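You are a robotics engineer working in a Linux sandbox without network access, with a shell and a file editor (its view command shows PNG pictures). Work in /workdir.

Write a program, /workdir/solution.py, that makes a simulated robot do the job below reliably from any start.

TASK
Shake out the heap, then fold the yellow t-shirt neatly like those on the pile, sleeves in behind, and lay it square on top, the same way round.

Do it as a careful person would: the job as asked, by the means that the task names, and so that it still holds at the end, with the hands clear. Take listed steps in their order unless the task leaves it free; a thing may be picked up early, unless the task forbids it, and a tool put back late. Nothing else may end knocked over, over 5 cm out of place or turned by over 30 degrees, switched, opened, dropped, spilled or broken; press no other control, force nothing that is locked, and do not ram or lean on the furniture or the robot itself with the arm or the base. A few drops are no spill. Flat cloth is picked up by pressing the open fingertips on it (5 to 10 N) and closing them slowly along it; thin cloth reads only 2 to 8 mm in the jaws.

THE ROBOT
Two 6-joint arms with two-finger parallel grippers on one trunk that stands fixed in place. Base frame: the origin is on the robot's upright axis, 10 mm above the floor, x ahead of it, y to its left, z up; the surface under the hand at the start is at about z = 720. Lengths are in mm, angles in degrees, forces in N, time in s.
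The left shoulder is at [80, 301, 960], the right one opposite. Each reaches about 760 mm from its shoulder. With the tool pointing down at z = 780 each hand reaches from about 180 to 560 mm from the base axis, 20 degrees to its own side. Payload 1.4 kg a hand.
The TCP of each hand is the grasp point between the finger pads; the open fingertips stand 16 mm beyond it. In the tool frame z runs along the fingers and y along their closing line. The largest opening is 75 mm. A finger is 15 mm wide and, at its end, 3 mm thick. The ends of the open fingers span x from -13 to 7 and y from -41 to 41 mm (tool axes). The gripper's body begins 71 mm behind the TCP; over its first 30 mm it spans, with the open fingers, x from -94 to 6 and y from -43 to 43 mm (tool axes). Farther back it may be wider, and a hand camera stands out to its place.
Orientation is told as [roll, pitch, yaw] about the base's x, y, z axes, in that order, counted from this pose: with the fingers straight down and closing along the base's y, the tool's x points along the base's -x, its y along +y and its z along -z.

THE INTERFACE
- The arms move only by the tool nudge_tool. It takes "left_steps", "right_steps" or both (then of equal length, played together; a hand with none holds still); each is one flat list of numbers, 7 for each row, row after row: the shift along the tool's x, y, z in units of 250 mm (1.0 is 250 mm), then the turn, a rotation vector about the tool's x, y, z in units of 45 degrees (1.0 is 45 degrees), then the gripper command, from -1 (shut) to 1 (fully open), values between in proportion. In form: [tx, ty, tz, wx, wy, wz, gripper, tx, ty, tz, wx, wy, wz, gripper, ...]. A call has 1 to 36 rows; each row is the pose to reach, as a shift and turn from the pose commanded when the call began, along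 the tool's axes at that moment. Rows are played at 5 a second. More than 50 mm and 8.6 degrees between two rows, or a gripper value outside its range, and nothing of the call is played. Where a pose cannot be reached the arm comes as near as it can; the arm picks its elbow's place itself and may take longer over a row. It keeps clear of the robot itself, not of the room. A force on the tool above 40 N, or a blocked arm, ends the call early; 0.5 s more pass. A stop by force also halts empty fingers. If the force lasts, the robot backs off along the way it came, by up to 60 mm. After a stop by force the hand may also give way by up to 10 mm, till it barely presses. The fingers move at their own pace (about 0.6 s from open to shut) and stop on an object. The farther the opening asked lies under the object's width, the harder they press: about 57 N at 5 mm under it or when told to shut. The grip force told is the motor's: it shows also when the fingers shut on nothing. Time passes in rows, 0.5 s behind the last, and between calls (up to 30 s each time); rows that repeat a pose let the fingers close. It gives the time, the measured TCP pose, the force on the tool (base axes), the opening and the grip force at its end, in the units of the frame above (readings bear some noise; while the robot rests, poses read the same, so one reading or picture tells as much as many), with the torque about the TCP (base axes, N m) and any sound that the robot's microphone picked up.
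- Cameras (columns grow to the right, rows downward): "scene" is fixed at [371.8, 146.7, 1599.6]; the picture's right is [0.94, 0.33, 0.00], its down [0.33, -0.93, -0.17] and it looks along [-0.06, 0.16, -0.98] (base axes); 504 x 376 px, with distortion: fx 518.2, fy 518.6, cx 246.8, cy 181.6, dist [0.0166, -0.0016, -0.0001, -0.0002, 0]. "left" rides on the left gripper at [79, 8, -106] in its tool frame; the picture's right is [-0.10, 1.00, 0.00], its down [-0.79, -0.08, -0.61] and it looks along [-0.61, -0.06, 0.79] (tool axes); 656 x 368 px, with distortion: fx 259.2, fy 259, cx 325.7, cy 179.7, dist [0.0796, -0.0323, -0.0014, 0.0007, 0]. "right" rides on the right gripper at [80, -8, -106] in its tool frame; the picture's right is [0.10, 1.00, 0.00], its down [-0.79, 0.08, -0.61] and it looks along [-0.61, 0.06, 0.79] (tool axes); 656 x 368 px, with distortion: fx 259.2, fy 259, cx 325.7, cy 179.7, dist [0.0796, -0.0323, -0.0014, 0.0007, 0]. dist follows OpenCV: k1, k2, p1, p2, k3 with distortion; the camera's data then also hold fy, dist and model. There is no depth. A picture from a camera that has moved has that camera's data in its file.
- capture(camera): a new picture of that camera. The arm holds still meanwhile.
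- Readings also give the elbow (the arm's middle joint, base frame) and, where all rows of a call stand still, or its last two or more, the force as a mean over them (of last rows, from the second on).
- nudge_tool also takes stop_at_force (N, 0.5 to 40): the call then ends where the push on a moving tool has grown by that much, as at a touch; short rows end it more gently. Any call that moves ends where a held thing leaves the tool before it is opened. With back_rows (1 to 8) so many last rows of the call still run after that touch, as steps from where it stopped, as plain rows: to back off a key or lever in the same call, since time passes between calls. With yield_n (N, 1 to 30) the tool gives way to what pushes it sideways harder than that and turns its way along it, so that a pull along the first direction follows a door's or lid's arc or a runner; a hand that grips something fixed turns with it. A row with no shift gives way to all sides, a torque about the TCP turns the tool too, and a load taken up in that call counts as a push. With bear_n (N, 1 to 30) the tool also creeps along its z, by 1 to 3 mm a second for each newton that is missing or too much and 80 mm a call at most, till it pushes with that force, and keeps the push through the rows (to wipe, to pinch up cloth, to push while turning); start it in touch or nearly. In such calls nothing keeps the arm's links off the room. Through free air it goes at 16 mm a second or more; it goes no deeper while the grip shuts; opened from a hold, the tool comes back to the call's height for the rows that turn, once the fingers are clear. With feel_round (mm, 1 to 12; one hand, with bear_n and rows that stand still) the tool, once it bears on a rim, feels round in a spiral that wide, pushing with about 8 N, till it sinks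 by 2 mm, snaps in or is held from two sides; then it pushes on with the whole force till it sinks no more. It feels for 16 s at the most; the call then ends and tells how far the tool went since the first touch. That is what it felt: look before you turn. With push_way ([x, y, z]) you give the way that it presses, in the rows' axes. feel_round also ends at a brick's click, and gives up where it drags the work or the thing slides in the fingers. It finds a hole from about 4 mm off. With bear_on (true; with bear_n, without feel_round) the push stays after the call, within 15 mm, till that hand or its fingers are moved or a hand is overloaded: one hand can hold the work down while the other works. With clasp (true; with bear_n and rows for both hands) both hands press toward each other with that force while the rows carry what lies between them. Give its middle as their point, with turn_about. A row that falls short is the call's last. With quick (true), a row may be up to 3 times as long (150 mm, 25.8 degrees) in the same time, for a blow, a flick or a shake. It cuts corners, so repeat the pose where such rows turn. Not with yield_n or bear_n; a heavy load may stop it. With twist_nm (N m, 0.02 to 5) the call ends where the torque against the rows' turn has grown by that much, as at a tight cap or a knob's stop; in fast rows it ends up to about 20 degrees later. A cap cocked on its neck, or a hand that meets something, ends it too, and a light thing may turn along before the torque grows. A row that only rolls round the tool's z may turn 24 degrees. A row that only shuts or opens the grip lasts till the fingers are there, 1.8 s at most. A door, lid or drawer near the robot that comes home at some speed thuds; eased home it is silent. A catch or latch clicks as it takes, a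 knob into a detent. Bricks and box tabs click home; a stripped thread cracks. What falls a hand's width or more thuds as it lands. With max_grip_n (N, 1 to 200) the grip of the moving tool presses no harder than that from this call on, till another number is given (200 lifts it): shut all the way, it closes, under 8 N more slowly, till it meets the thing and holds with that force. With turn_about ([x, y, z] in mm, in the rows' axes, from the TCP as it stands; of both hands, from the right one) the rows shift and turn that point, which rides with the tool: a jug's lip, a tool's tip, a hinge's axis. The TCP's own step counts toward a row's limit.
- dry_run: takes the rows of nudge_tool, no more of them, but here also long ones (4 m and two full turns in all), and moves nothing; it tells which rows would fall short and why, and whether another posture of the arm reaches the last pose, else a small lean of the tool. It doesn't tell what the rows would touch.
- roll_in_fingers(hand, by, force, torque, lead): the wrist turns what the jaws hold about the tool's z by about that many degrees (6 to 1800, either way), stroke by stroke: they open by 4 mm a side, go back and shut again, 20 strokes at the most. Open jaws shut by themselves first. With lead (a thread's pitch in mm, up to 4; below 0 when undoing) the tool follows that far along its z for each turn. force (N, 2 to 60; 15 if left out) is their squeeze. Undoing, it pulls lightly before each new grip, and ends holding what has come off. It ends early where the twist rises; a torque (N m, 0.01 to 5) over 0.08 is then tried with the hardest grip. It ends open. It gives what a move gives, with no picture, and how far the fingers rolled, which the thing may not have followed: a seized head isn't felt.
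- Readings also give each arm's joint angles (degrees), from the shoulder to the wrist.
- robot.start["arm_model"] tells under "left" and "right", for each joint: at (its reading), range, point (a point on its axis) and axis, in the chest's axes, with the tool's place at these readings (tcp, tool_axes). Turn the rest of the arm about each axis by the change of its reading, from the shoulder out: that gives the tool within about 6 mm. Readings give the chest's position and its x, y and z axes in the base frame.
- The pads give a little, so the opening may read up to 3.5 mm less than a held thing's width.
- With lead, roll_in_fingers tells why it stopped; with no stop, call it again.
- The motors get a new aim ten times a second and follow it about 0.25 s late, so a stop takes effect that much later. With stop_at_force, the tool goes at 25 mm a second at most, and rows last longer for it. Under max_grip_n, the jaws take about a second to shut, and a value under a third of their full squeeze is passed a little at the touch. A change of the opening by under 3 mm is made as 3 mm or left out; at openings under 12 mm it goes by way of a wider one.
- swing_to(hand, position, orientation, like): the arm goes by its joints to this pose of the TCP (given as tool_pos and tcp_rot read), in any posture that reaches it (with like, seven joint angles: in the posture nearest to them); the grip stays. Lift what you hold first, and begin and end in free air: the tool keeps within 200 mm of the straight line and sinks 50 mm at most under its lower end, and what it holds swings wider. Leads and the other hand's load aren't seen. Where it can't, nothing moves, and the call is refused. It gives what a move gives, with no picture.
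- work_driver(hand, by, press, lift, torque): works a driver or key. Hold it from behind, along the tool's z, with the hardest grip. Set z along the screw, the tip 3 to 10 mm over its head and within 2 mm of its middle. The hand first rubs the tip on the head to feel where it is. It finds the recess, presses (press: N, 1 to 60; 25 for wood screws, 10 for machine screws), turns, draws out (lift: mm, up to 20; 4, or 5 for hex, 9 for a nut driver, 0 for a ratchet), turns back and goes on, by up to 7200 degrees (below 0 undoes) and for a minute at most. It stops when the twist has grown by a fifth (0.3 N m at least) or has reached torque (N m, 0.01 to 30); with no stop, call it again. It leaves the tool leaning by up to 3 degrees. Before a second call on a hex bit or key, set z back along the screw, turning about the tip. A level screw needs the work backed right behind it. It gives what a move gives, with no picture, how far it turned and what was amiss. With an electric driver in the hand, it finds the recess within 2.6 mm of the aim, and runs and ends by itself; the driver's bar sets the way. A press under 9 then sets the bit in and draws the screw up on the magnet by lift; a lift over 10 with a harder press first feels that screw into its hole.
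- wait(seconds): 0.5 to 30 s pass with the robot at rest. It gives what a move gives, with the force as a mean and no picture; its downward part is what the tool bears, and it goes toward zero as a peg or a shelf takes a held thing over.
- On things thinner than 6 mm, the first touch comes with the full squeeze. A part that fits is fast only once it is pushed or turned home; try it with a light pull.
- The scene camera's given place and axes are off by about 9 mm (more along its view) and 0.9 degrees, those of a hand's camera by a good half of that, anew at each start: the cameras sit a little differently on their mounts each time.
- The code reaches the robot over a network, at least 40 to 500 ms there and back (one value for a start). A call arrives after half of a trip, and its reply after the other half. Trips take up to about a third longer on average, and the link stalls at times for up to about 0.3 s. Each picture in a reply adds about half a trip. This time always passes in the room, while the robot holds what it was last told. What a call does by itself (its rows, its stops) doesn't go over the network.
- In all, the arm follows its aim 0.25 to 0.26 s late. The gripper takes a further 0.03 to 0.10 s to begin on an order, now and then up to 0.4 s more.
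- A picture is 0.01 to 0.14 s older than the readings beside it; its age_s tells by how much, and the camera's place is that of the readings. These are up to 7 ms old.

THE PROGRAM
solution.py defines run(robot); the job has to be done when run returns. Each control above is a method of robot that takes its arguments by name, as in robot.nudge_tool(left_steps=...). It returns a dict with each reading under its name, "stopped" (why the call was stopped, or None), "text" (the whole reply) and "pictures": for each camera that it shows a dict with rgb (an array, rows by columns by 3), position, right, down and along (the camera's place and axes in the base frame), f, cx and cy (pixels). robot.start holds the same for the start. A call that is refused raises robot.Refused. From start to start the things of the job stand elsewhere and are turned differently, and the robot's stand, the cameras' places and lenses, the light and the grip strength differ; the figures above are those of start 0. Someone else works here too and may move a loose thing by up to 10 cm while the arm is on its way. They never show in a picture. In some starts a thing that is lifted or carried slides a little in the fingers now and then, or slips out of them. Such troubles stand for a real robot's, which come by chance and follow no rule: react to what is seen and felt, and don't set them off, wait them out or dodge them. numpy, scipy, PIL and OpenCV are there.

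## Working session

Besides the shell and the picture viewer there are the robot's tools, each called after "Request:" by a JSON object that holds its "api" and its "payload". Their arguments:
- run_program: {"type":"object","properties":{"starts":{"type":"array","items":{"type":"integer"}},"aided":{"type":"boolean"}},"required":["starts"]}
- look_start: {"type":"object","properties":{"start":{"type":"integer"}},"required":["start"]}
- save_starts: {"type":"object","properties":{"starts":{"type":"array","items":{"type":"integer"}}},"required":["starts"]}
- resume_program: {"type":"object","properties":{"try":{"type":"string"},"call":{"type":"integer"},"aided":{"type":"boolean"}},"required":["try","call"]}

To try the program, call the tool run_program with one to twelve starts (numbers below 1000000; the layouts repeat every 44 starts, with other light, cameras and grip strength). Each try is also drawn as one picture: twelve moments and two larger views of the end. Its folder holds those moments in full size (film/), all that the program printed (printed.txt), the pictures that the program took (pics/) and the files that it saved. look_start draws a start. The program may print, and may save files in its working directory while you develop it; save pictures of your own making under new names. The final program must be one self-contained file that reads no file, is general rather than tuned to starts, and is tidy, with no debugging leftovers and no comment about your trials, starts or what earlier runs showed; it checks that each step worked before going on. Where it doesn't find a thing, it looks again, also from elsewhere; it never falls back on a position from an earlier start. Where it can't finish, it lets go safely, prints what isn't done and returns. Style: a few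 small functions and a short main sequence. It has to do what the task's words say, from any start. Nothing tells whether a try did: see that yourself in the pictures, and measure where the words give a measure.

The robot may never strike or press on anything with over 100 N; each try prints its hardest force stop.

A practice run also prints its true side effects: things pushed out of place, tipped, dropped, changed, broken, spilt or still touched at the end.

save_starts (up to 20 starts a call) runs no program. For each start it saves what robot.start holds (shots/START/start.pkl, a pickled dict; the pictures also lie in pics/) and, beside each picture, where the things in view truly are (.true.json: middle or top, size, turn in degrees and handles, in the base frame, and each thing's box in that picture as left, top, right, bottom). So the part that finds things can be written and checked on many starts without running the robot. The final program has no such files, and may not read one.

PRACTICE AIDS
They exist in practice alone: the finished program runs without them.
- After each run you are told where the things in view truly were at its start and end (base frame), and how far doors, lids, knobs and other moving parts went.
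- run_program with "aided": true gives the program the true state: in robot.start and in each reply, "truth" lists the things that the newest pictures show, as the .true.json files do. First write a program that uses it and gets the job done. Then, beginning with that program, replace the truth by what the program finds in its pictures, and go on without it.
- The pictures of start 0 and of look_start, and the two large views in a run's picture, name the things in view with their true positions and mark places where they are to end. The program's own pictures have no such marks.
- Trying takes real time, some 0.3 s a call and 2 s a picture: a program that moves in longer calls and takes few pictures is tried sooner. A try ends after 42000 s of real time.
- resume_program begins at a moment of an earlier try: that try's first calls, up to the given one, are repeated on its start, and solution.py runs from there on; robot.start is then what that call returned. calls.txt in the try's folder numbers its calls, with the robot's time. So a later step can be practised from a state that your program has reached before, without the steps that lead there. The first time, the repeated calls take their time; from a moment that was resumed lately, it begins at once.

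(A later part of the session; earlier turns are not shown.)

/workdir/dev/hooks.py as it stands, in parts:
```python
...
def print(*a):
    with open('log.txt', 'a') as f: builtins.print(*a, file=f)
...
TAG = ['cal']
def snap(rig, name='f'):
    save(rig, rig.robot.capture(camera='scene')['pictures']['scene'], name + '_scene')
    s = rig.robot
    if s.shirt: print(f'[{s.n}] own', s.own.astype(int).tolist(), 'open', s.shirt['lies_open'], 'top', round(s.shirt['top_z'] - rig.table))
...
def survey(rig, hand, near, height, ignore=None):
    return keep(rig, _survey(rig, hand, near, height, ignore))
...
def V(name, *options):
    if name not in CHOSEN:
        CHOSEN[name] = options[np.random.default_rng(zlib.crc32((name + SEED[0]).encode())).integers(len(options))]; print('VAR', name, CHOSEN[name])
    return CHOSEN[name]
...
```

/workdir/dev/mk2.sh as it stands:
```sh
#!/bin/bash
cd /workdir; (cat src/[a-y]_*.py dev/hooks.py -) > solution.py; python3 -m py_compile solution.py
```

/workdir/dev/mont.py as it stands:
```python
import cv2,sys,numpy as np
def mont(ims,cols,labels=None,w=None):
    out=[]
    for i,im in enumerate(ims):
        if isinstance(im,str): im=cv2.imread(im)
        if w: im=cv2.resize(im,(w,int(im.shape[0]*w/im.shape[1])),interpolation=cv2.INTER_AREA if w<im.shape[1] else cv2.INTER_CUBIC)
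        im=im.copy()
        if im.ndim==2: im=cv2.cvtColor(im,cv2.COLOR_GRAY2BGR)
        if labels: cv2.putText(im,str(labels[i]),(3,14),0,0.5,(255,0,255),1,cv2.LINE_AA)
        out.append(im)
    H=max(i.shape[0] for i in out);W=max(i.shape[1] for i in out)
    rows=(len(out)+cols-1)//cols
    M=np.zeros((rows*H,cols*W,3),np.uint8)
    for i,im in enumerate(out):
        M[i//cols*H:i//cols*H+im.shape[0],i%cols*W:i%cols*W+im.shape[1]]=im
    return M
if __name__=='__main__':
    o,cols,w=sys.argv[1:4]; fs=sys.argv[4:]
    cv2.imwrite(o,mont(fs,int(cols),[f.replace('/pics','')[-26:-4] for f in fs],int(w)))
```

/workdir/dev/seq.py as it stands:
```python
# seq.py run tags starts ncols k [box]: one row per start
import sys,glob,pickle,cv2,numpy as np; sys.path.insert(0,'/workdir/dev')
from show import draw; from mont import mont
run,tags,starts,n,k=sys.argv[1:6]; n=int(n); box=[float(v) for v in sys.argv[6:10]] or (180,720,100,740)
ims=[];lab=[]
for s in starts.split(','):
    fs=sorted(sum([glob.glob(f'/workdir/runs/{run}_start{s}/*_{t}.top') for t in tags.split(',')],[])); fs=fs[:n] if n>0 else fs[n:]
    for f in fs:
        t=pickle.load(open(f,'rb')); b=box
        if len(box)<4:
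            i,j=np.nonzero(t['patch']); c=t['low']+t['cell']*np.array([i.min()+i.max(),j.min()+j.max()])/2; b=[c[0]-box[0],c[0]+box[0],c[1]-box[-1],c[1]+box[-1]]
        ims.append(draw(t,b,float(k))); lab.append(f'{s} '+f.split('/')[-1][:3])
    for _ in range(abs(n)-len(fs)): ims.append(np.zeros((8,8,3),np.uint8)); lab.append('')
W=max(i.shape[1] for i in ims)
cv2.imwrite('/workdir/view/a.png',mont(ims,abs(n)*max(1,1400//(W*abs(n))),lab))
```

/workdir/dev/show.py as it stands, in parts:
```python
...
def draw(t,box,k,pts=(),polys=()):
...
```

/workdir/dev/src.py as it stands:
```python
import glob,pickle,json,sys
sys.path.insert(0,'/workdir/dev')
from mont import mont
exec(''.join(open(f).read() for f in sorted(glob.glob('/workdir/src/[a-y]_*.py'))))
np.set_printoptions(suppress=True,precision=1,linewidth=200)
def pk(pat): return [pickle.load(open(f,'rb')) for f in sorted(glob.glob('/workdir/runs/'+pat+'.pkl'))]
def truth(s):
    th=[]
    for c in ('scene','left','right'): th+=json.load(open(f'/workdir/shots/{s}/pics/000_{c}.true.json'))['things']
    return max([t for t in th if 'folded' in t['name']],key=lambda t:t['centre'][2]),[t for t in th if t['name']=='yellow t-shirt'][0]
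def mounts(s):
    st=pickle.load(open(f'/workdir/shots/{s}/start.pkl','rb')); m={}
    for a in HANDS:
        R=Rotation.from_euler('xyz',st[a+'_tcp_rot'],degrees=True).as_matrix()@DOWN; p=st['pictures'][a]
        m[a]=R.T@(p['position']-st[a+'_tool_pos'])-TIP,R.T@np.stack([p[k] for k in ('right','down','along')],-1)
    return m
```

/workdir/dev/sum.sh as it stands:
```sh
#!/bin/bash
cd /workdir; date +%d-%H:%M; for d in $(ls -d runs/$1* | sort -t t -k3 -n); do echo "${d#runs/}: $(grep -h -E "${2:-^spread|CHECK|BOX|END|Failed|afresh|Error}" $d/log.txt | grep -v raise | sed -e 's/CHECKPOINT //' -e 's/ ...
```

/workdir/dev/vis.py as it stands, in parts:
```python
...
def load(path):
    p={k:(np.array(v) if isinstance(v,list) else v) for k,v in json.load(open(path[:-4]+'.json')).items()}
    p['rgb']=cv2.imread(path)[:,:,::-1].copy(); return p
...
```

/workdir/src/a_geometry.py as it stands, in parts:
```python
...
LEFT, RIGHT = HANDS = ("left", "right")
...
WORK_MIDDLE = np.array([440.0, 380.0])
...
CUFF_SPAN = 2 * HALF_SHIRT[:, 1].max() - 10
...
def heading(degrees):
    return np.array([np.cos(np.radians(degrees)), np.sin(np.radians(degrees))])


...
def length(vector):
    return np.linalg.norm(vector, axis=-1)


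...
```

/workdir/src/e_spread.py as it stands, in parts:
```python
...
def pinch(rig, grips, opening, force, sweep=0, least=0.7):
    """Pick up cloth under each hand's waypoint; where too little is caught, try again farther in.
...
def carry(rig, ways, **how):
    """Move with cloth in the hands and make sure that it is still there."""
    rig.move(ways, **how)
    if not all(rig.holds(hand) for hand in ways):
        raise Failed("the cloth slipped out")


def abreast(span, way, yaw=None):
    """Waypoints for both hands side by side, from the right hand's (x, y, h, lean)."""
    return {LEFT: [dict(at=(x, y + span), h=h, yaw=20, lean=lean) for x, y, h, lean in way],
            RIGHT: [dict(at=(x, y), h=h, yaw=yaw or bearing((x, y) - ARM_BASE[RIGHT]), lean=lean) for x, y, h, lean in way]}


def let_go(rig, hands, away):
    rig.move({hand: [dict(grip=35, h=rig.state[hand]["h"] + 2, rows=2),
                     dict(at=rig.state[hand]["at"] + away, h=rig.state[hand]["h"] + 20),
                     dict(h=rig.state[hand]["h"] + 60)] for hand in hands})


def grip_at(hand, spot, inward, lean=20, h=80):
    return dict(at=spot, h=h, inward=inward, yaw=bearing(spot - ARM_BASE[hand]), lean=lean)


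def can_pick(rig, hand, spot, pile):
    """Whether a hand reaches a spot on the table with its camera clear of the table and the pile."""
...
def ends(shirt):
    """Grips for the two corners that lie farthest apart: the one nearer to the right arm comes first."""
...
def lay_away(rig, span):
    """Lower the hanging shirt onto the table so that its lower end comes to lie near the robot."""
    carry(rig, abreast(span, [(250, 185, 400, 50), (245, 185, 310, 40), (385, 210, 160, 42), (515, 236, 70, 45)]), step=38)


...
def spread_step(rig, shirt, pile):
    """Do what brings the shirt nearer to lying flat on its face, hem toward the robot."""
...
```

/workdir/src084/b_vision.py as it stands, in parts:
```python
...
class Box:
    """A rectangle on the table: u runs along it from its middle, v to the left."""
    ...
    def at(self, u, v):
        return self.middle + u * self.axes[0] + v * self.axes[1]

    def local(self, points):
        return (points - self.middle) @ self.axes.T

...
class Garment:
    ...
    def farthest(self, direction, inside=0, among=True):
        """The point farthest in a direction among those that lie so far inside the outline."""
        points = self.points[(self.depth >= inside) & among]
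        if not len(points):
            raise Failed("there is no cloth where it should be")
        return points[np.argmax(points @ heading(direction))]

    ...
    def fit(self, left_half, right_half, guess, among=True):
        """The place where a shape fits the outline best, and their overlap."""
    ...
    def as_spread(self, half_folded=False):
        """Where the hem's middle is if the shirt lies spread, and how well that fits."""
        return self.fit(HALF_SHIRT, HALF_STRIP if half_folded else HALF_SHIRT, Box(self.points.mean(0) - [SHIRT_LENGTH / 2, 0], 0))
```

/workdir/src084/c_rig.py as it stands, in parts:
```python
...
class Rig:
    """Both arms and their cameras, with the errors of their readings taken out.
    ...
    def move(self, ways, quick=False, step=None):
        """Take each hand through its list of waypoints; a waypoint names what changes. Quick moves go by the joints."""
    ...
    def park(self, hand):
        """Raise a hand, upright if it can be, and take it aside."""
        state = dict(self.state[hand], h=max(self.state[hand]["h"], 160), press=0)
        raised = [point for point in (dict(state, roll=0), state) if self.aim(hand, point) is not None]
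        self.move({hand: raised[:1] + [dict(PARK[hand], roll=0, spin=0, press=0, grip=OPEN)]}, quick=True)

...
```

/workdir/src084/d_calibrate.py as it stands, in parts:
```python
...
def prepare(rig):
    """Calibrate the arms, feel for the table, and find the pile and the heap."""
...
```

View /workdir/view/a.png

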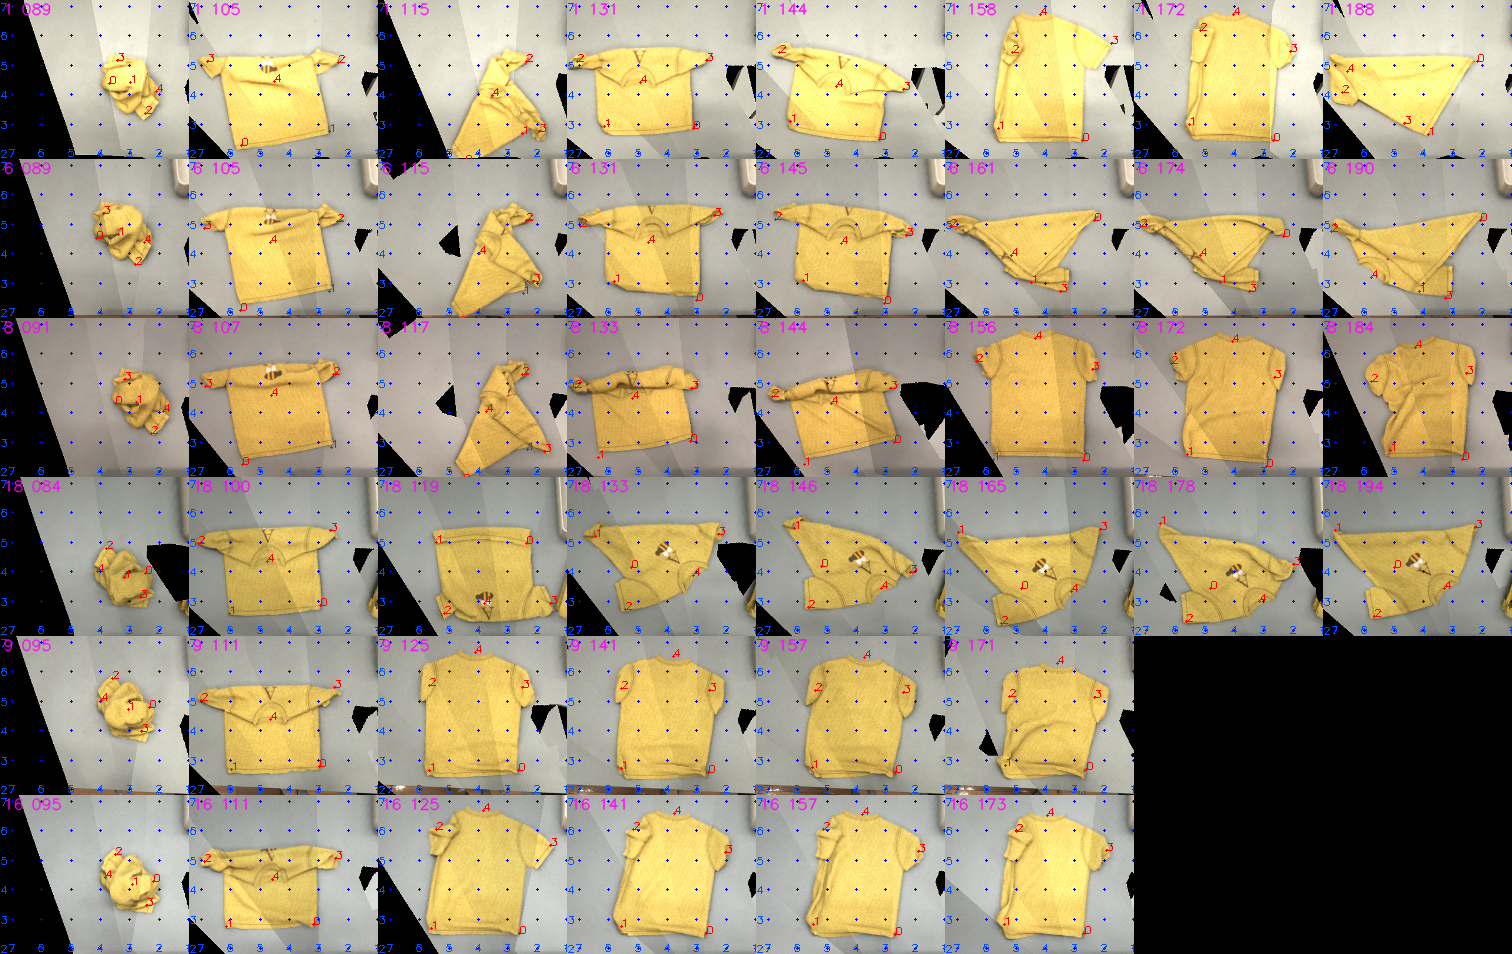

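```bash
cd /workdir && python3 dev/seq.py 085 right,sleeves,near 0,5,15,16,19 7 3.2;  python3 dev/stereo.py 085 across,flip,end 9; grep -h -E '^TRUE' runs/085*/log.txt; for s in 0 9; do grep -B5 Traceback runs/085_start$s/log.txt | cut -c1-150; done
```

```text
085/12 across h[12, 24, 42, 56]
085/13 across h[18, 34, 52, 72]
085/19 across h[12, 30, 44, 74]
085/12 flip h[18, 32, 44, 48]
085/13 flip h[20, 36, 48, 56]
085/19 flip h[18, 36, 46, 50]
085/12 end h[22, 32, 40, 48] u[-109, 103] v[-103, 91] 212x194 fill 0.79
085/13 end h[14, 28, 38, 42] u[-106, 119] v[-97, 99] 225x196 fill 0.81
085/19 end h[18, 32, 40, 44] u[-106, 120] v[-86, 89] 226x175 fill 0.87
TRUE corners [[-87, -100], [92, -79], [80, 82], [-108, 61]] own [[5, 49, 17], [31, -45, 20], [22, 57, 15], [28, -59, 36], [90, -3, 3]] top 51.0 0.25
TRUE corners [[-88, -92], [87, -81], [96, 94], [-103, 83]] own [[-6, 49, 9], [-3, -45, 15], [16, 46, 13], [22, -44, 31], [99, 10, 2]] top 47.0 0.25
TRUE corners [[-95, 89], [-95, -76], [91, -87], [101, 73]] own [[-9, -11, 24], [1, -57, 6], [43, -59, 11], [22, -51, 35], [94, -10, 7]] top 44.0 0.24
VAR bite 28
[257 t=401 w=2221] L [279 321  47] l-0 e[ 1  0 -1] g74.5 R [293 218  56] l5 e[ 1 -3 -3] g72.0 
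[258 t=406 w=2266] L [284 311  12] l0 e[5 0 0] g5.0 R [289 221   4] l6 e[ -1 -10  -8] g0.0 
[259 t=410 w=2313] R [289 229   6] l5 e[  0 -10  -6] g0.0 
[260 t=414 w=2365] R [293 242   6] l5 e[ 4 -5 -6] g2.0 
Traceback (most recent call last):
BOX sides [487. 285.] -4 [400. 170.] (0.47, 36)
CHECKPOINT across 237
VAR bite 28
[238 t=374 w=2022] L [310 358  48] l-0 e[-4  2 -4] g72.0 R [302 185  51] l1 e[-1 -6 -8] g72.0 
[239 t=377 w=2048] L [310 350   1] l-1 e[ -3   4 -11] g3.2 R [303 186   3] l1 e[  0 -16  -9] g1.8 stopped in row 15 (right hand): the force on the too
Traceback (most recent call last):
```

View /workdir/view/a.png

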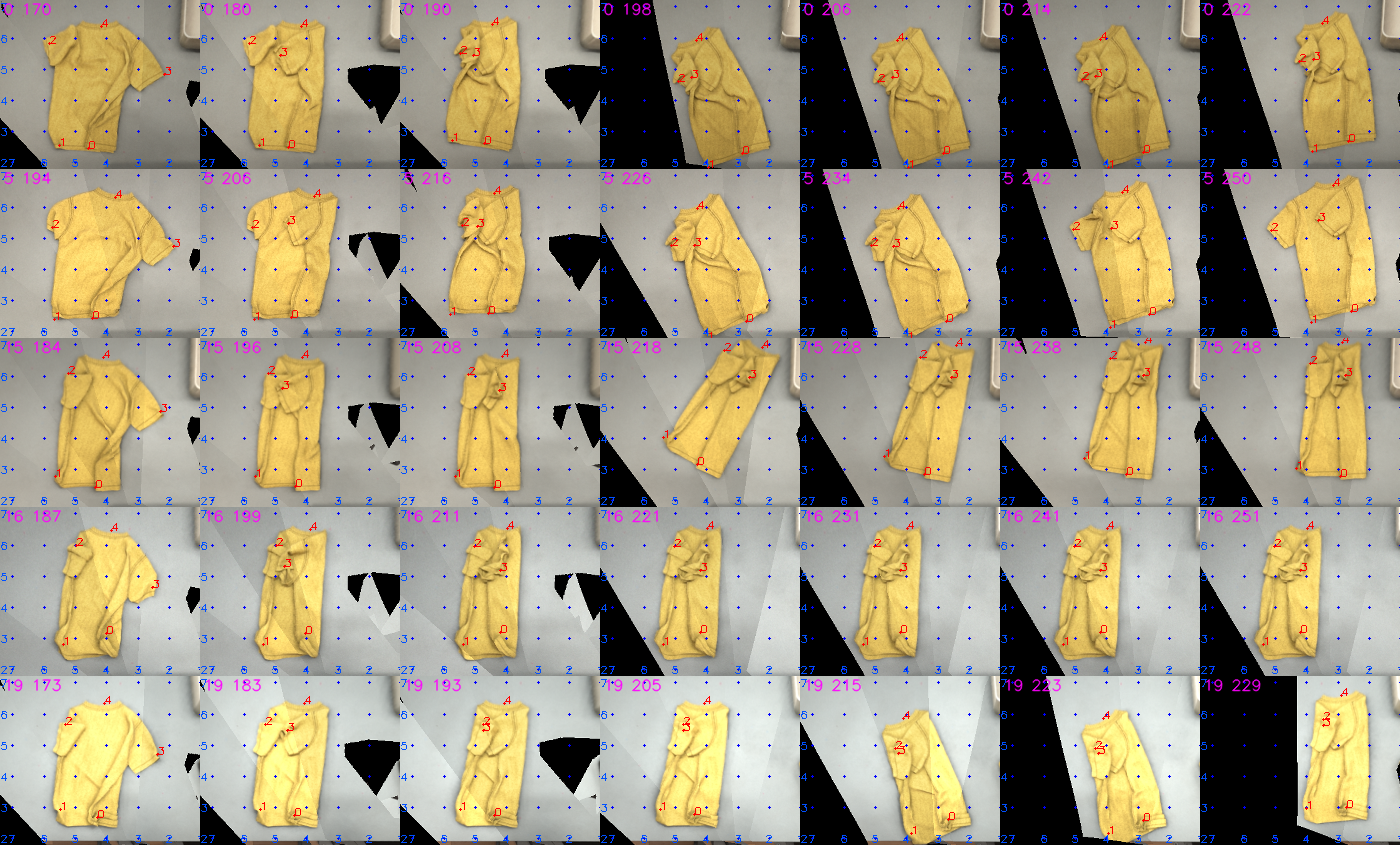

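View /workdir/view/b.png

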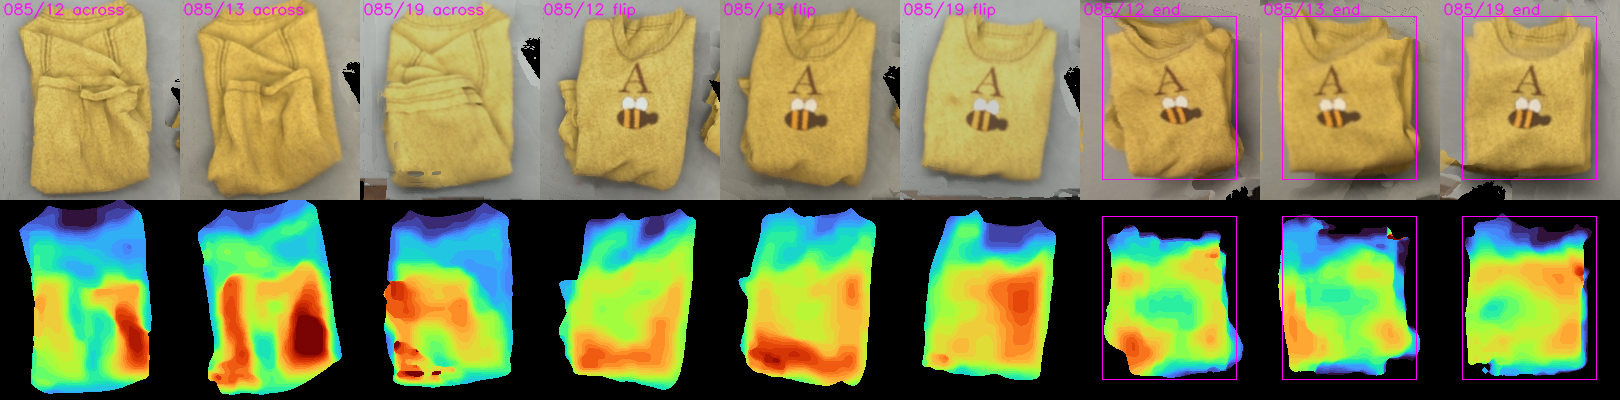

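```bash
cd /workdir
ls -d runs/06[23]*; ls runs/063*/*.top | sed 's/runs.//' | tr '\n' ' ' | cut -c1-900; grep -n -A16 'def open_flap\|def unfold' srcY/*.py | cut -c1-190 | head -40
```

```text
runs/062_start16
runs/063_start16
063_start16/131_x.top 063_start16/144_x.top 
```

```bash
cd /workdir && python3 - <<'E'
import cv2,glob,sys,numpy as np,pickle
sys.path.insert(0,'dev')
from mont import mont
from show import draw
fs=sorted(glob.glob('runs/063_start16/*.top'))+['runs/085_start18/100_spread.top','runs/085_start9/111_spread.top','runs/085_start16/111_spread.top','runs/085_start1/131_spread.top']
ims=[]
for f in fs:
    t=pickle.load(open(f,'rb')); i,j=np.nonzero(t['patch']); c=t['low']+t['cell']*np.array([i.min()+i.max(),j.min()+j.max()])/2
    ims.append(draw(t,[c[0]-230,c[0]+230,c[1]-270,c[1]+270],1.2))
cv2.imwrite('view/a.png',mont(ims,3,[f[5:] for f in fs]))
E
```

```text
(no output)
```

View /workdir/view/a.png

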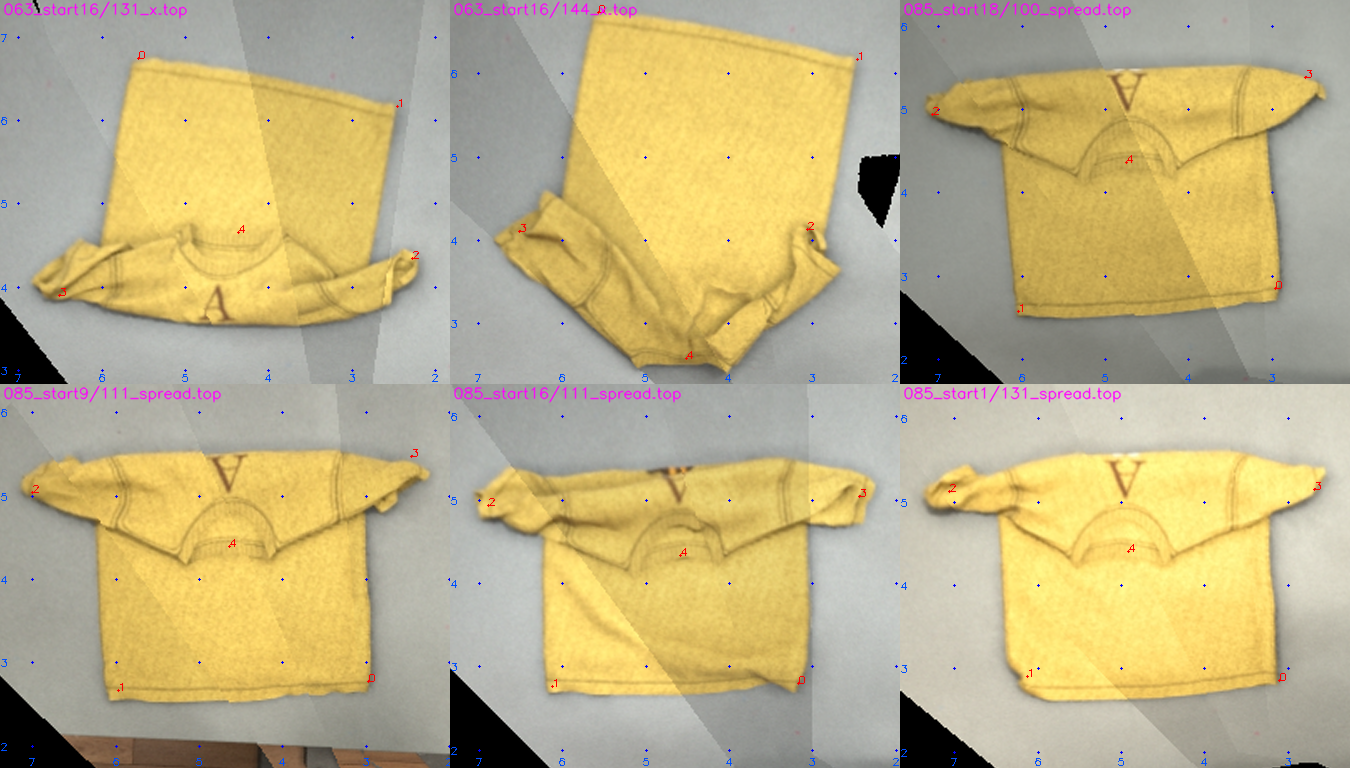

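```bash
cd /workdir && cp -r src src085 && dev/mk2.sh <<'E'
HALF_LAID = np.array([(0, 157), (212, 157), (250, 232), (290, 175), (296, 0)], float)
def peel(rig, start, end, yaw, high, low):
    way = (end - start) / length(end - start)
    rig.move({LEFT: [dict(at=start, h=130, yaw=yaw, lean=25, roll=0, spin=0, grip=24), dict(h=45)]}, quick=True)
    rig.move({LEFT: [dict(h=30, rows=3), dict(h=12), dict(h=3, rows=2), dict(press=2, rows=3), dict(grip=0, press=2.5, rows=5), dict(press=2, rows=2), dict(h=14, press=0)]})
    snap(rig, 'p')
    rig.move({LEFT: [dict(at=start + (end - start) * (1 - heading(t)[0]) / 2, h=12 + (low - 12) * t / 180 + high * heading(t)[1], lean=25 * (1 - t / 180)) for t in range(30, 181, 30)]}, step=30)
    snap(rig, 'p')
    rig.move({LEFT: [dict(at=end + 3 * way, grip=30, rows=3), dict(at=end + 25 * way, h=low + 25, rows=2), dict(h=110)]})
def main(robot):
    SEED[0] = str(robot.start['right_tool_pos']); rig = Rig(robot); pile = prepare(rig); TAG[0] = 'spread'
    right, left = ends(survey(rig, LEFT, WORK_MIDDLE, 4, pile))
    if not can_pick(rig, RIGHT, right['at'], pile):
        spread_step(rig, survey(rig, LEFT, WORK_MIDDLE, 4, pile), pile); right, left = ends(survey(rig, LEFT, WORK_MIDDLE, 4, pile))
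    pinch(rig, {LEFT: left, RIGHT: right}, 28, 4)
    carry(rig, {hand: [dict(h=150, lean=42)] + way for hand, way in abreast(CUFF_SPAN - 100, [(420, 180, 430, 60)]).items()})
    carry(rig, abreast(CUFF_SPAN, [(420, 180, 430, 60)]), step=25)
    carry(rig, abreast(CUFF_SPAN, [(480, 180, 480, 72), (380, 180, 400, 52)] * 3 + [(420, 180, 430, 60)]), quick=True, step=140)
    TAG[0] = 'x'; how = V('how', 'peel', 'page')
    if how == 'peel':
        carry(rig, abreast(CUFF_SPAN, [(250, 185, 400, 50), (235, 185, 310, 40), (370, 195, 160, 42), (495, 205, 55, 40)]), step=38)
        let_go(rig, [LEFT], (0, 15))
        shirt = survey(rig, LEFT, WORK_MIDDLE, 6, pile)
        place, _ = shirt.fit(HALF_LAID, HALF_LAID, Box(shirt.points.mean(0) - [160, 0], 0))
        u, v = place.local(shirt.points).T; fold = u[abs(v - 110) < 10].max(); print('LAID', place.middle, place.direction, _, fold)
        low = V('low', 22, 45)
        peel(rig, place.at(2 * fold - 381, 108), place.at(385, 110), place.direction - 20, 35, low)
        survey(rig, LEFT, WORK_MIDDLE, 6, pile)
        peel(rig, place.at(285, -55), place.at(402, -78), place.direction + 10, 25, low)
        let_go(rig, [RIGHT], (0, -15))
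    else:
        lay_away(rig, CUFF_SPAN); let_go(rig, HANDS, (0, 0)); rig.park(RIGHT)
        shirt = survey(rig, LEFT, WORK_MIDDLE, 4, pile)
        right, left = grip_at(RIGHT, shirt.farthest(-135, 20), 45), grip_at(LEFT, shirt.farthest(135, 20), -45)
        pinch(rig, {LEFT: dict(left, yaw=20, lean=0), RIGHT: right}, 36, 4.5)
        span = length(rig.state[LEFT]["at"] - rig.state[RIGHT]["at"]) + 5; top = V('top', 320, 365)
        carry(rig, abreast(span, [(290, 285, 150, 45), (370, 275, 260, 55)], 58))
        carry(rig, abreast(span, [(440, 268, top - 15, 65), (515, 260, top, 75), (517, 260, top, 75)], 58), quick=True)
        snap(rig, 'p')
        carry(rig, abreast(span, [(450, 265, 230, 58), (365, 272, 120, 45), (285, 280, 40, 35), (242, 282, 10, 28)], 58))
        let_go(rig, HANDS, (0, 0))
    rig.park(RIGHT)
    shirt = survey(rig, LEFT, WORK_MIDDLE, 4, pile); print('BOX', shirt.as_spread()[1])
E
```

```text
(no output)
```

Request:
{"api": "run_program", "payload": {"starts": [2,7,9,10,12,13,14,16,18,19], "aided": true}}

```text
start 2: the program ran to its end; ended at 185 s after 126 calls; force stops 0; side effects: none; picture: runs/086_start2/film.png
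truly, at the start (base frame, mm): yellow t-shirt middle [433.0, 175.0, 765.0], its own corners (two of the hem, then the upper outer ends) [[429.0, 96.0, 735.0], [428.0, 168.0, 734.0], [536.0, 213.0, 734.0], [351.0, 129.0, 734.0]], the middle of its top edge [465.0, 256.0, 738.0], 20% lying open; folded yellow t-shirt middle [338.0, -150.0, 764.0], turned -115.0 degrees; folded yellow t-shirt middle [348.0, -148.0, 743.0], turned -118.0 degrees
truly, at the end (base frame, mm): yellow t-shirt middle [410.0, 408.0, 742.0], its own corners (two of the hem, then the upper outer ends) [[233.0, 261.0, 735.0], [224.0, 553.0, 735.0], [467.0, 549.0, 739.0], [475.0, 211.0, 747.0]], the middle of its top edge [512.0, 426.0, 735.0], 69% lying open; folded yellow t-shirt middle [338.0, -150.0, 764.0], turned -115.0 degrees; folded yellow t-shirt middle [348.0, -148.0, 743.0], turned -118.0 degrees

start 7: the program ran to its end; ended at 170 s after 116 calls; force stops 0; side effects: none; picture: runs/086_start7/film.png
truly, at the start (base frame, mm): yellow t-shirt middle [401.0, 321.0, 771.0], its own corners (two of the hem, then the upper outer ends) [[406.0, 242.0, 741.0], [397.0, 314.0, 741.0], [499.0, 371.0, 741.0], [324.0, 266.0, 741.0]], the middle of its top edge [423.0, 405.0, 745.0], 20% lying open; folded yellow t-shirt middle [319.0, -70.0, 771.0], turned -103.0 degrees; folded yellow t-shirt middle [329.0, -70.0, 750.0], turned -105.0 degrees
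truly, at the end (base frame, mm): yellow t-shirt middle [422.0, 406.0, 749.0], its own corners (two of the hem, then the upper outer ends) [[239.0, 258.0, 741.0], [235.0, 568.0, 741.0], [481.0, 580.0, 741.0], [477.0, 233.0, 753.0]], the middle of its top edge [516.0, 416.0, 741.0], 69% lying open; folded yellow t-shirt middle [319.0, -70.0, 771.0], turned -103.0 degrees; folded yellow t-shirt middle [329.0, -70.0, 750.0], turned -105.0 degrees; laundry basket middle [679.0, 2.0, 782.0], turned -97.0 degrees

start 9: the program ran to its end; ended at 141 s after 114 calls; force stops 0; side effects: gift tee is still touched; picture: runs/086_start9/film.png
truly, at the start (base frame, mm): yellow t-shirt middle [476.0, 313.0, 764.0], its own corners (two of the hem, then the upper outer ends) [[478.0, 234.0, 733.0], [472.0, 306.0, 733.0], [576.0, 358.0, 733.0], [397.0, 261.0, 733.0]], the middle of its top edge [502.0, 396.0, 737.0], 20% lying open; folded yellow t-shirt middle [403.0, -84.0, 763.0], turned -103.0 degrees; folded yellow t-shirt middle [413.0, -87.0, 742.0], turned -106.0 degrees
truly, at the end (base frame, mm): yellow t-shirt middle [424.0, 429.0, 743.0], its own corners (two of the hem, then the upper outer ends) [[244.0, 278.0, 733.0], [238.0, 583.0, 734.0], [496.0, 655.0, 735.0], [510.0, 222.0, 795.0]], the middle of its top edge [395.0, 431.0, 741.0], 64% lying open; folded yellow t-shirt middle [413.0, -87.0, 742.0], turned -106.0 degrees; folded yellow t-shirt middle [403.0, -84.0, 763.0], turned -103.0 degrees; laundry basket middle [730.0, -58.0, 774.0], turned -87.0 degrees
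CRASH

start 10: the program ran to its end; ended at 153 s after 112 calls; force stops 0; side effects: gift tee is still touched; picture: runs/086_start10/film.png
truly, at the start (base frame, mm): yellow t-shirt middle [459.0, 261.0, 766.0], its own corners (two of the hem, then the upper outer ends) [[460.0, 182.0, 735.0], [454.0, 254.0, 735.0], [559.0, 306.0, 735.0], [380.0, 210.0, 735.0]], the middle of its top edge [485.0, 344.0, 739.0], 20% lying open; folded yellow t-shirt middle [380.0, -83.0, 765.0], turned -59.0 degrees; folded yellow t-shirt middle [385.0, -78.0, 744.0], turned -62.0 degrees
truly, at the end (base frame, mm): yellow t-shirt middle [410.0, 428.0, 746.0], its own corners (two of the hem, then the upper outer ends) [[245.0, 272.0, 735.0], [239.0, 575.0, 736.0], [475.0, 668.0, 743.0], [491.0, 221.0, 788.0]], the middle of its top edge [407.0, 431.0, 740.0], 65% lying open; folded yellow t-shirt middle [385.0, -78.0, 744.0], turned -62.0 degrees; folded yellow t-shirt middle [380.0, -83.0, 765.0], turned -59.0 degrees; laundry basket middle [728.0, -102.0, 776.0], turned -90.0 degrees
CRASH

start 12: the program ran to its end; ended at 175 s after 133 calls; force stops 0; side effects: none; picture: runs/086_start12/film.png
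truly, at the start (base frame, mm): yellow t-shirt middle [444.0, 323.0, 752.0], its own corners (two of the hem, then the upper outer ends) [[447.0, 244.0, 722.0], [439.0, 316.0, 722.0], [542.0, 372.0, 722.0], [366.0, 270.0, 722.0]], the middle of its top edge [467.0, 407.0, 725.0], 20% lying open; folded yellow t-shirt middle [362.0, 49.0, 752.0], turned -116.0 degrees; folded yellow t-shirt middle [371.0, 53.0, 730.0], turned -119.0 degrees
truly, at the end (base frame, mm): yellow t-shirt middle [435.0, 406.0, 728.0], its own corners (two of the hem, then the upper outer ends) [[229.0, 264.0, 727.0], [230.0, 567.0, 722.0], [503.0, 547.0, 728.0], [561.0, 190.0, 729.0]], the middle of its top edge [501.0, 424.0, 722.0], 75% lying open; folded yellow t-shirt middle [362.0, 49.0, 752.0], turned -116.0 degrees; folded yellow t-shirt middle [371.0, 53.0, 730.0], turned -119.0 degrees

start 13: the program ran to its end; ended at 172 s after 140 calls; force stops 0; side effects: none; picture: runs/086_start13/film.png
truly, at the start (base frame, mm): yellow t-shirt middle [456.0, 337.0, 760.0], its own corners (two of the hem, then the upper outer ends) [[460.0, 258.0, 730.0], [451.0, 330.0, 730.0], [554.0, 386.0, 730.0], [379.0, 283.0, 730.0]], the middle of its top edge [479.0, 421.0, 734.0], 20% lying open; folded yellow t-shirt middle [386.0, 31.0, 760.0], turned -104.0 degrees; folded yellow t-shirt middle [396.0, 30.0, 739.0], turned -107.0 degrees
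truly, at the end (base frame, mm): yellow t-shirt middle [415.0, 425.0, 738.0], its own corners (two of the hem, then the upper outer ends) [[224.0, 263.0, 738.0], [222.0, 577.0, 730.0], [493.0, 609.0, 730.0], [526.0, 223.0, 737.0]], the middle of its top edge [554.0, 466.0, 731.0], 74% lying open; folded yellow t-shirt middle [386.0, 31.0, 760.0], turned -104.0 degrees; folded yellow t-shirt middle [396.0, 30.0, 739.0], turned -107.0 degrees

start 14: the program ran to its end; ended at 152 s after 122 calls; force stops 0; side effects: gift tee is still touched; picture: runs/086_start14/film.png
truly, at the start (base frame, mm): yellow t-shirt middle [369.0, 302.0, 754.0], its own corners (two of the hem, then the upper outer ends) [[376.0, 223.0, 724.0], [365.0, 295.0, 723.0], [466.0, 354.0, 723.0], [294.0, 245.0, 723.0]], the middle of its top edge [389.0, 387.0, 727.0], 20% lying open; folded yellow t-shirt middle [344.0, -106.0, 753.0], turned -87.0 degrees; folded yellow t-shirt middle [354.0, -102.0, 732.0], turned -90.0 degrees
truly, at the end (base frame, mm): yellow t-shirt middle [394.0, 411.0, 733.0], its own corners (two of the hem, then the upper outer ends) [[231.0, 265.0, 731.0], [226.0, 551.0, 725.0], [451.0, 641.0, 723.0], [484.0, 212.0, 770.0]], the middle of its top edge [374.0, 427.0, 728.0], 58% lying open; laundry basket middle [639.0, -44.0, 765.0], turned -92.0 degrees; folded yellow t-shirt middle [354.0, -102.0, 732.0], turned -90.0 degrees; folded yellow t-shirt middle [344.0, -106.0, 753.0], turned -87.0 degrees
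CRASH

start 16: the program ran to its end; ended at 199 s after 130 calls; force stops 0; side effects: none; picture: runs/086_start16/film.png
truly, at the start (base frame, mm): yellow t-shirt middle [422.0, 298.0, 760.0], its own corners (two of the hem, then the upper outer ends) [[428.0, 219.0, 730.0], [418.0, 291.0, 730.0], [519.0, 350.0, 729.0], [346.0, 242.0, 729.0]], the middle of its top edge [442.0, 383.0, 733.0], 20% lying open; folded yellow t-shirt middle [425.0, -104.0, 759.0], turned -74.0 degrees; folded yellow t-shirt middle [435.0, -91.0, 738.0], turned -76.0 degrees
truly, at the end (base frame, mm): yellow t-shirt middle [428.0, 417.0, 738.0], its own corners (two of the hem, then the upper outer ends) [[237.0, 259.0, 730.0], [228.0, 552.0, 730.0], [526.0, 571.0, 729.0], [551.0, 223.0, 746.0]], the middle of its top edge [454.0, 424.0, 730.0], 69% lying open; folded yellow t-shirt middle [425.0, -104.0, 759.0], turned -74.0 degrees; folded yellow t-shirt middle [435.0, -91.0, 738.0], turned -76.0 degrees

start 18: the program ran to its end; ended at 139 s after 117 calls; force stops 0; side effects: none; picture: runs/086_start18/film.png
truly, at the start (base frame, mm): yellow t-shirt middle [384.0, 325.0, 766.0], its own corners (two of the hem, then the upper outer ends) [[394.0, 247.0, 736.0], [380.0, 318.0, 735.0], [478.0, 381.0, 735.0], [311.0, 265.0, 735.0]], the middle of its top edge [400.0, 410.0, 739.0], 20% lying open; folded yellow t-shirt middle [350.0, 23.0, 765.0], turned -109.0 degrees; folded yellow t-shirt middle [358.0, 28.0, 744.0], turned -112.0 degrees; laundry basket middle [659.0, -27.0, 777.0], turned -86.0 degrees
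truly, at the end (base frame, mm): yellow t-shirt middle [418.0, 429.0, 742.0], its own corners (two of the hem, then the upper outer ends) [[236.0, 262.0, 737.0], [239.0, 581.0, 736.0], [477.0, 564.0, 735.0], [489.0, 237.0, 747.0]], the middle of its top edge [581.0, 446.0, 736.0], 74% lying open; folded yellow t-shirt middle [350.0, 23.0, 765.0], turned -109.0 degrees; folded yellow t-shirt middle [358.0, 28.0, 744.0], turned -112.0 degrees; laundry basket middle [659.0, -27.0, 777.0], turned -86.0 degrees

start 19: the program ran to its end; ended at 160 s after 109 calls; force stops 0; side effects: gift tee is still touched; picture: runs/086_start19/film.png
truly, at the start (base frame, mm): yellow t-shirt middle [468.0, 332.0, 754.0], its own corners (two of the hem, then the upper outer ends) [[472.0, 253.0, 724.0], [464.0, 325.0, 724.0], [567.0, 381.0, 723.0], [391.0, 278.0, 723.0]], the middle of its top edge [492.0, 416.0, 727.0], 20% lying open; folded yellow t-shirt middle [382.0, -12.0, 753.0], turned -74.0 degrees; folded yellow t-shirt middle [391.0, -1.0, 732.0], turned -76.0 degrees
truly, at the end (base frame, mm): yellow t-shirt middle [412.0, 438.0, 734.0], its own corners (two of the hem, then the upper outer ends) [[273.0, 313.0, 724.0], [290.0, 592.0, 724.0], [480.0, 660.0, 728.0], [491.0, 224.0, 776.0]], the middle of its top edge [392.0, 434.0, 728.0], 61% lying open; folded yellow t-shirt middle [391.0, -1.0, 732.0], turned -76.0 degrees; folded yellow t-shirt middle [382.0, -12.0, 753.0], turned -74.0 degrees; laundry basket middle [738.0, -39.0, 765.0], turned -86.0 degrees
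CRASH
```

```bash
cd /workdir && W=75 dev/sum.sh 086 'VAR|BOX|Failed|Error' | sed 's/VAR //g;s/BOX //g'; python3 dev/seq.py 086 x 2,7,9,10,12,13,14,16,18,19 3 2.5 170 700 140 720
```

```text
04-14:17
086_start2: how page;top 365;0.7284855681039375;
086_start7: how page;top 365;0.7290792196190767;
086_start9: how peel;low 22;Failed: left hand out of reach, approached as far as the arm can;
086_start10: how peel;low 22;Failed: left hand out of reach, approached as far as the arm can;
086_start12: how page;top 320;0.7715294061915903;
086_start13: how page;top 365;0.7772288260989615;
086_start14: how peel;low 45;Failed: left hand out of reach, approached as far as the arm can;
086_start16: how page;top 320;0.7190829250714601;
086_start18: how page;top 365;0.7726992489631207;
086_start19: how peel;low 22;Failed: left hand out of reach, approached as far as the arm can;
```

View /workdir/view/a.png

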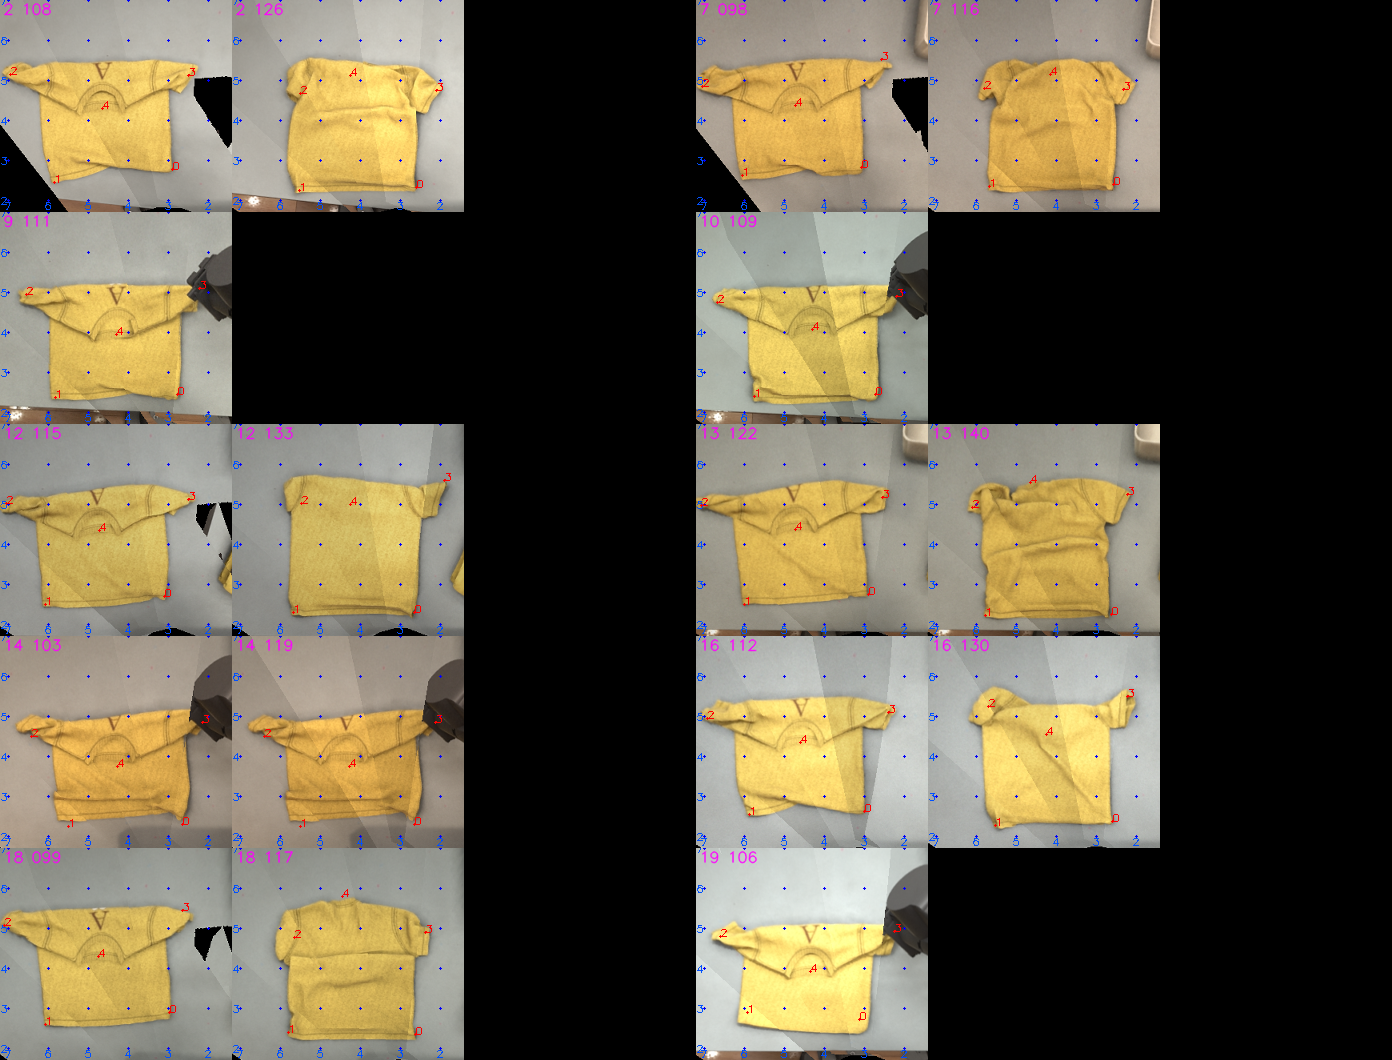

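```bash
cd /workdir && for s in 9 14; do grep -A20 'survey x' runs/086_start$s/log.txt | grep -B30 Traceback | cut -c1-250; done; grep LAID runs/086*/log.txt
```

```text
[111] survey x area 97460 print 0.000 ([[244, 278], [238, 583], [496, 655], [510, 222], [395, 431]], 0.64, 65)
LAID [227.6 436.6] -0.396855561905261 0.9164084980607813 289.69854304459193
VAR low 22
[112 t=140 w=429] L [484 262 278] l-5 e[  66 -302  234] g54.2  left hand out of reach, approached as far as the arm can: row 2 (row 2: the arm would meet the other arm; short by 63.0 mm and 11.0 degrees)
Traceback (most recent call last):
[103] survey x area 90376 print 0.000 ([[231, 265], [226, 551], [450, 642], [485, 215], [374, 428]], 0.59, 62)
LAID [213.5 416.9] 3.5577141378716806 0.80377226843372 282.47814516448136
VAR low 45
[104 t=128 w=349] L [384 542  47] l25 e[-6  6 -3] g23.7 
[105 t=133 w=391] L [387 535  15] l25 e[-3 -1 -3] g0.0 
[106] own [[231, 265, 731], [226, 551, 725], [451, 641, 723], [483, 212, 770], [374, 427, 728]] open 0.58 top 55
[107 t=137 w=417] L [591 551  49] l25 e[0 0 0] g0.0 
[108] own [[231, 265, 731], [226, 551, 725], [451, 641, 723], [483, 212, 770], [374, 427, 728]] open 0.58 top 55
[109 t=140 w=435] L [615 553 109] l32 e[-1  0 -6] g30.4 
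[110 t=141 w=444] L [472 271 346] l-18 e[ 4 -5  0] g74.9 
[112 t=143 w=452] L [459 404 346] l-18 e[4 0 0] g74.9 
[114 t=145 w=461] L [320 620 347] l-18 e[1 3 1] g74.9 
[116 t=146 w=468] L [406 519 346] l-18 e[ 2 -2  0] g74.9 
[118 t=149 w=478] L [441 148 345] l-18 e[ 0 -4 -1] g74.9 
[119] survey x area 90092 print 0.000 ([[231, 265], [226, 551], [451, 641], [484, 213], [374, 427]], 0.58, 56)
[120 t=151 w=485] L [453 172 328] l-12 e[ -53 -199  272] g65.0  left hand out of reach, approached as far as the arm can: row 1 (row 1: the arm would meet the other arm; short by 34.0 mm and 12.0 degrees)
Traceback (most recent call last):
runs/086_start10/log.txt:LAID [223.5 423.6] 1.1511301875772806 0.9404378795286648 292.9586267747969
runs/086_start14/log.txt:LAID [213.5 416.9] 3.5577141378716806 0.80377226843372 282.47814516448136
runs/086_start19/log.txt:LAID [218.6 450.5] -1.776532856356497 0.8587279060394749 282.4066206917471
runs/086_start9/log.txt:LAID [227.6 436.6] -0.396855561905261 0.9164084980607813 289.69854304459193
```

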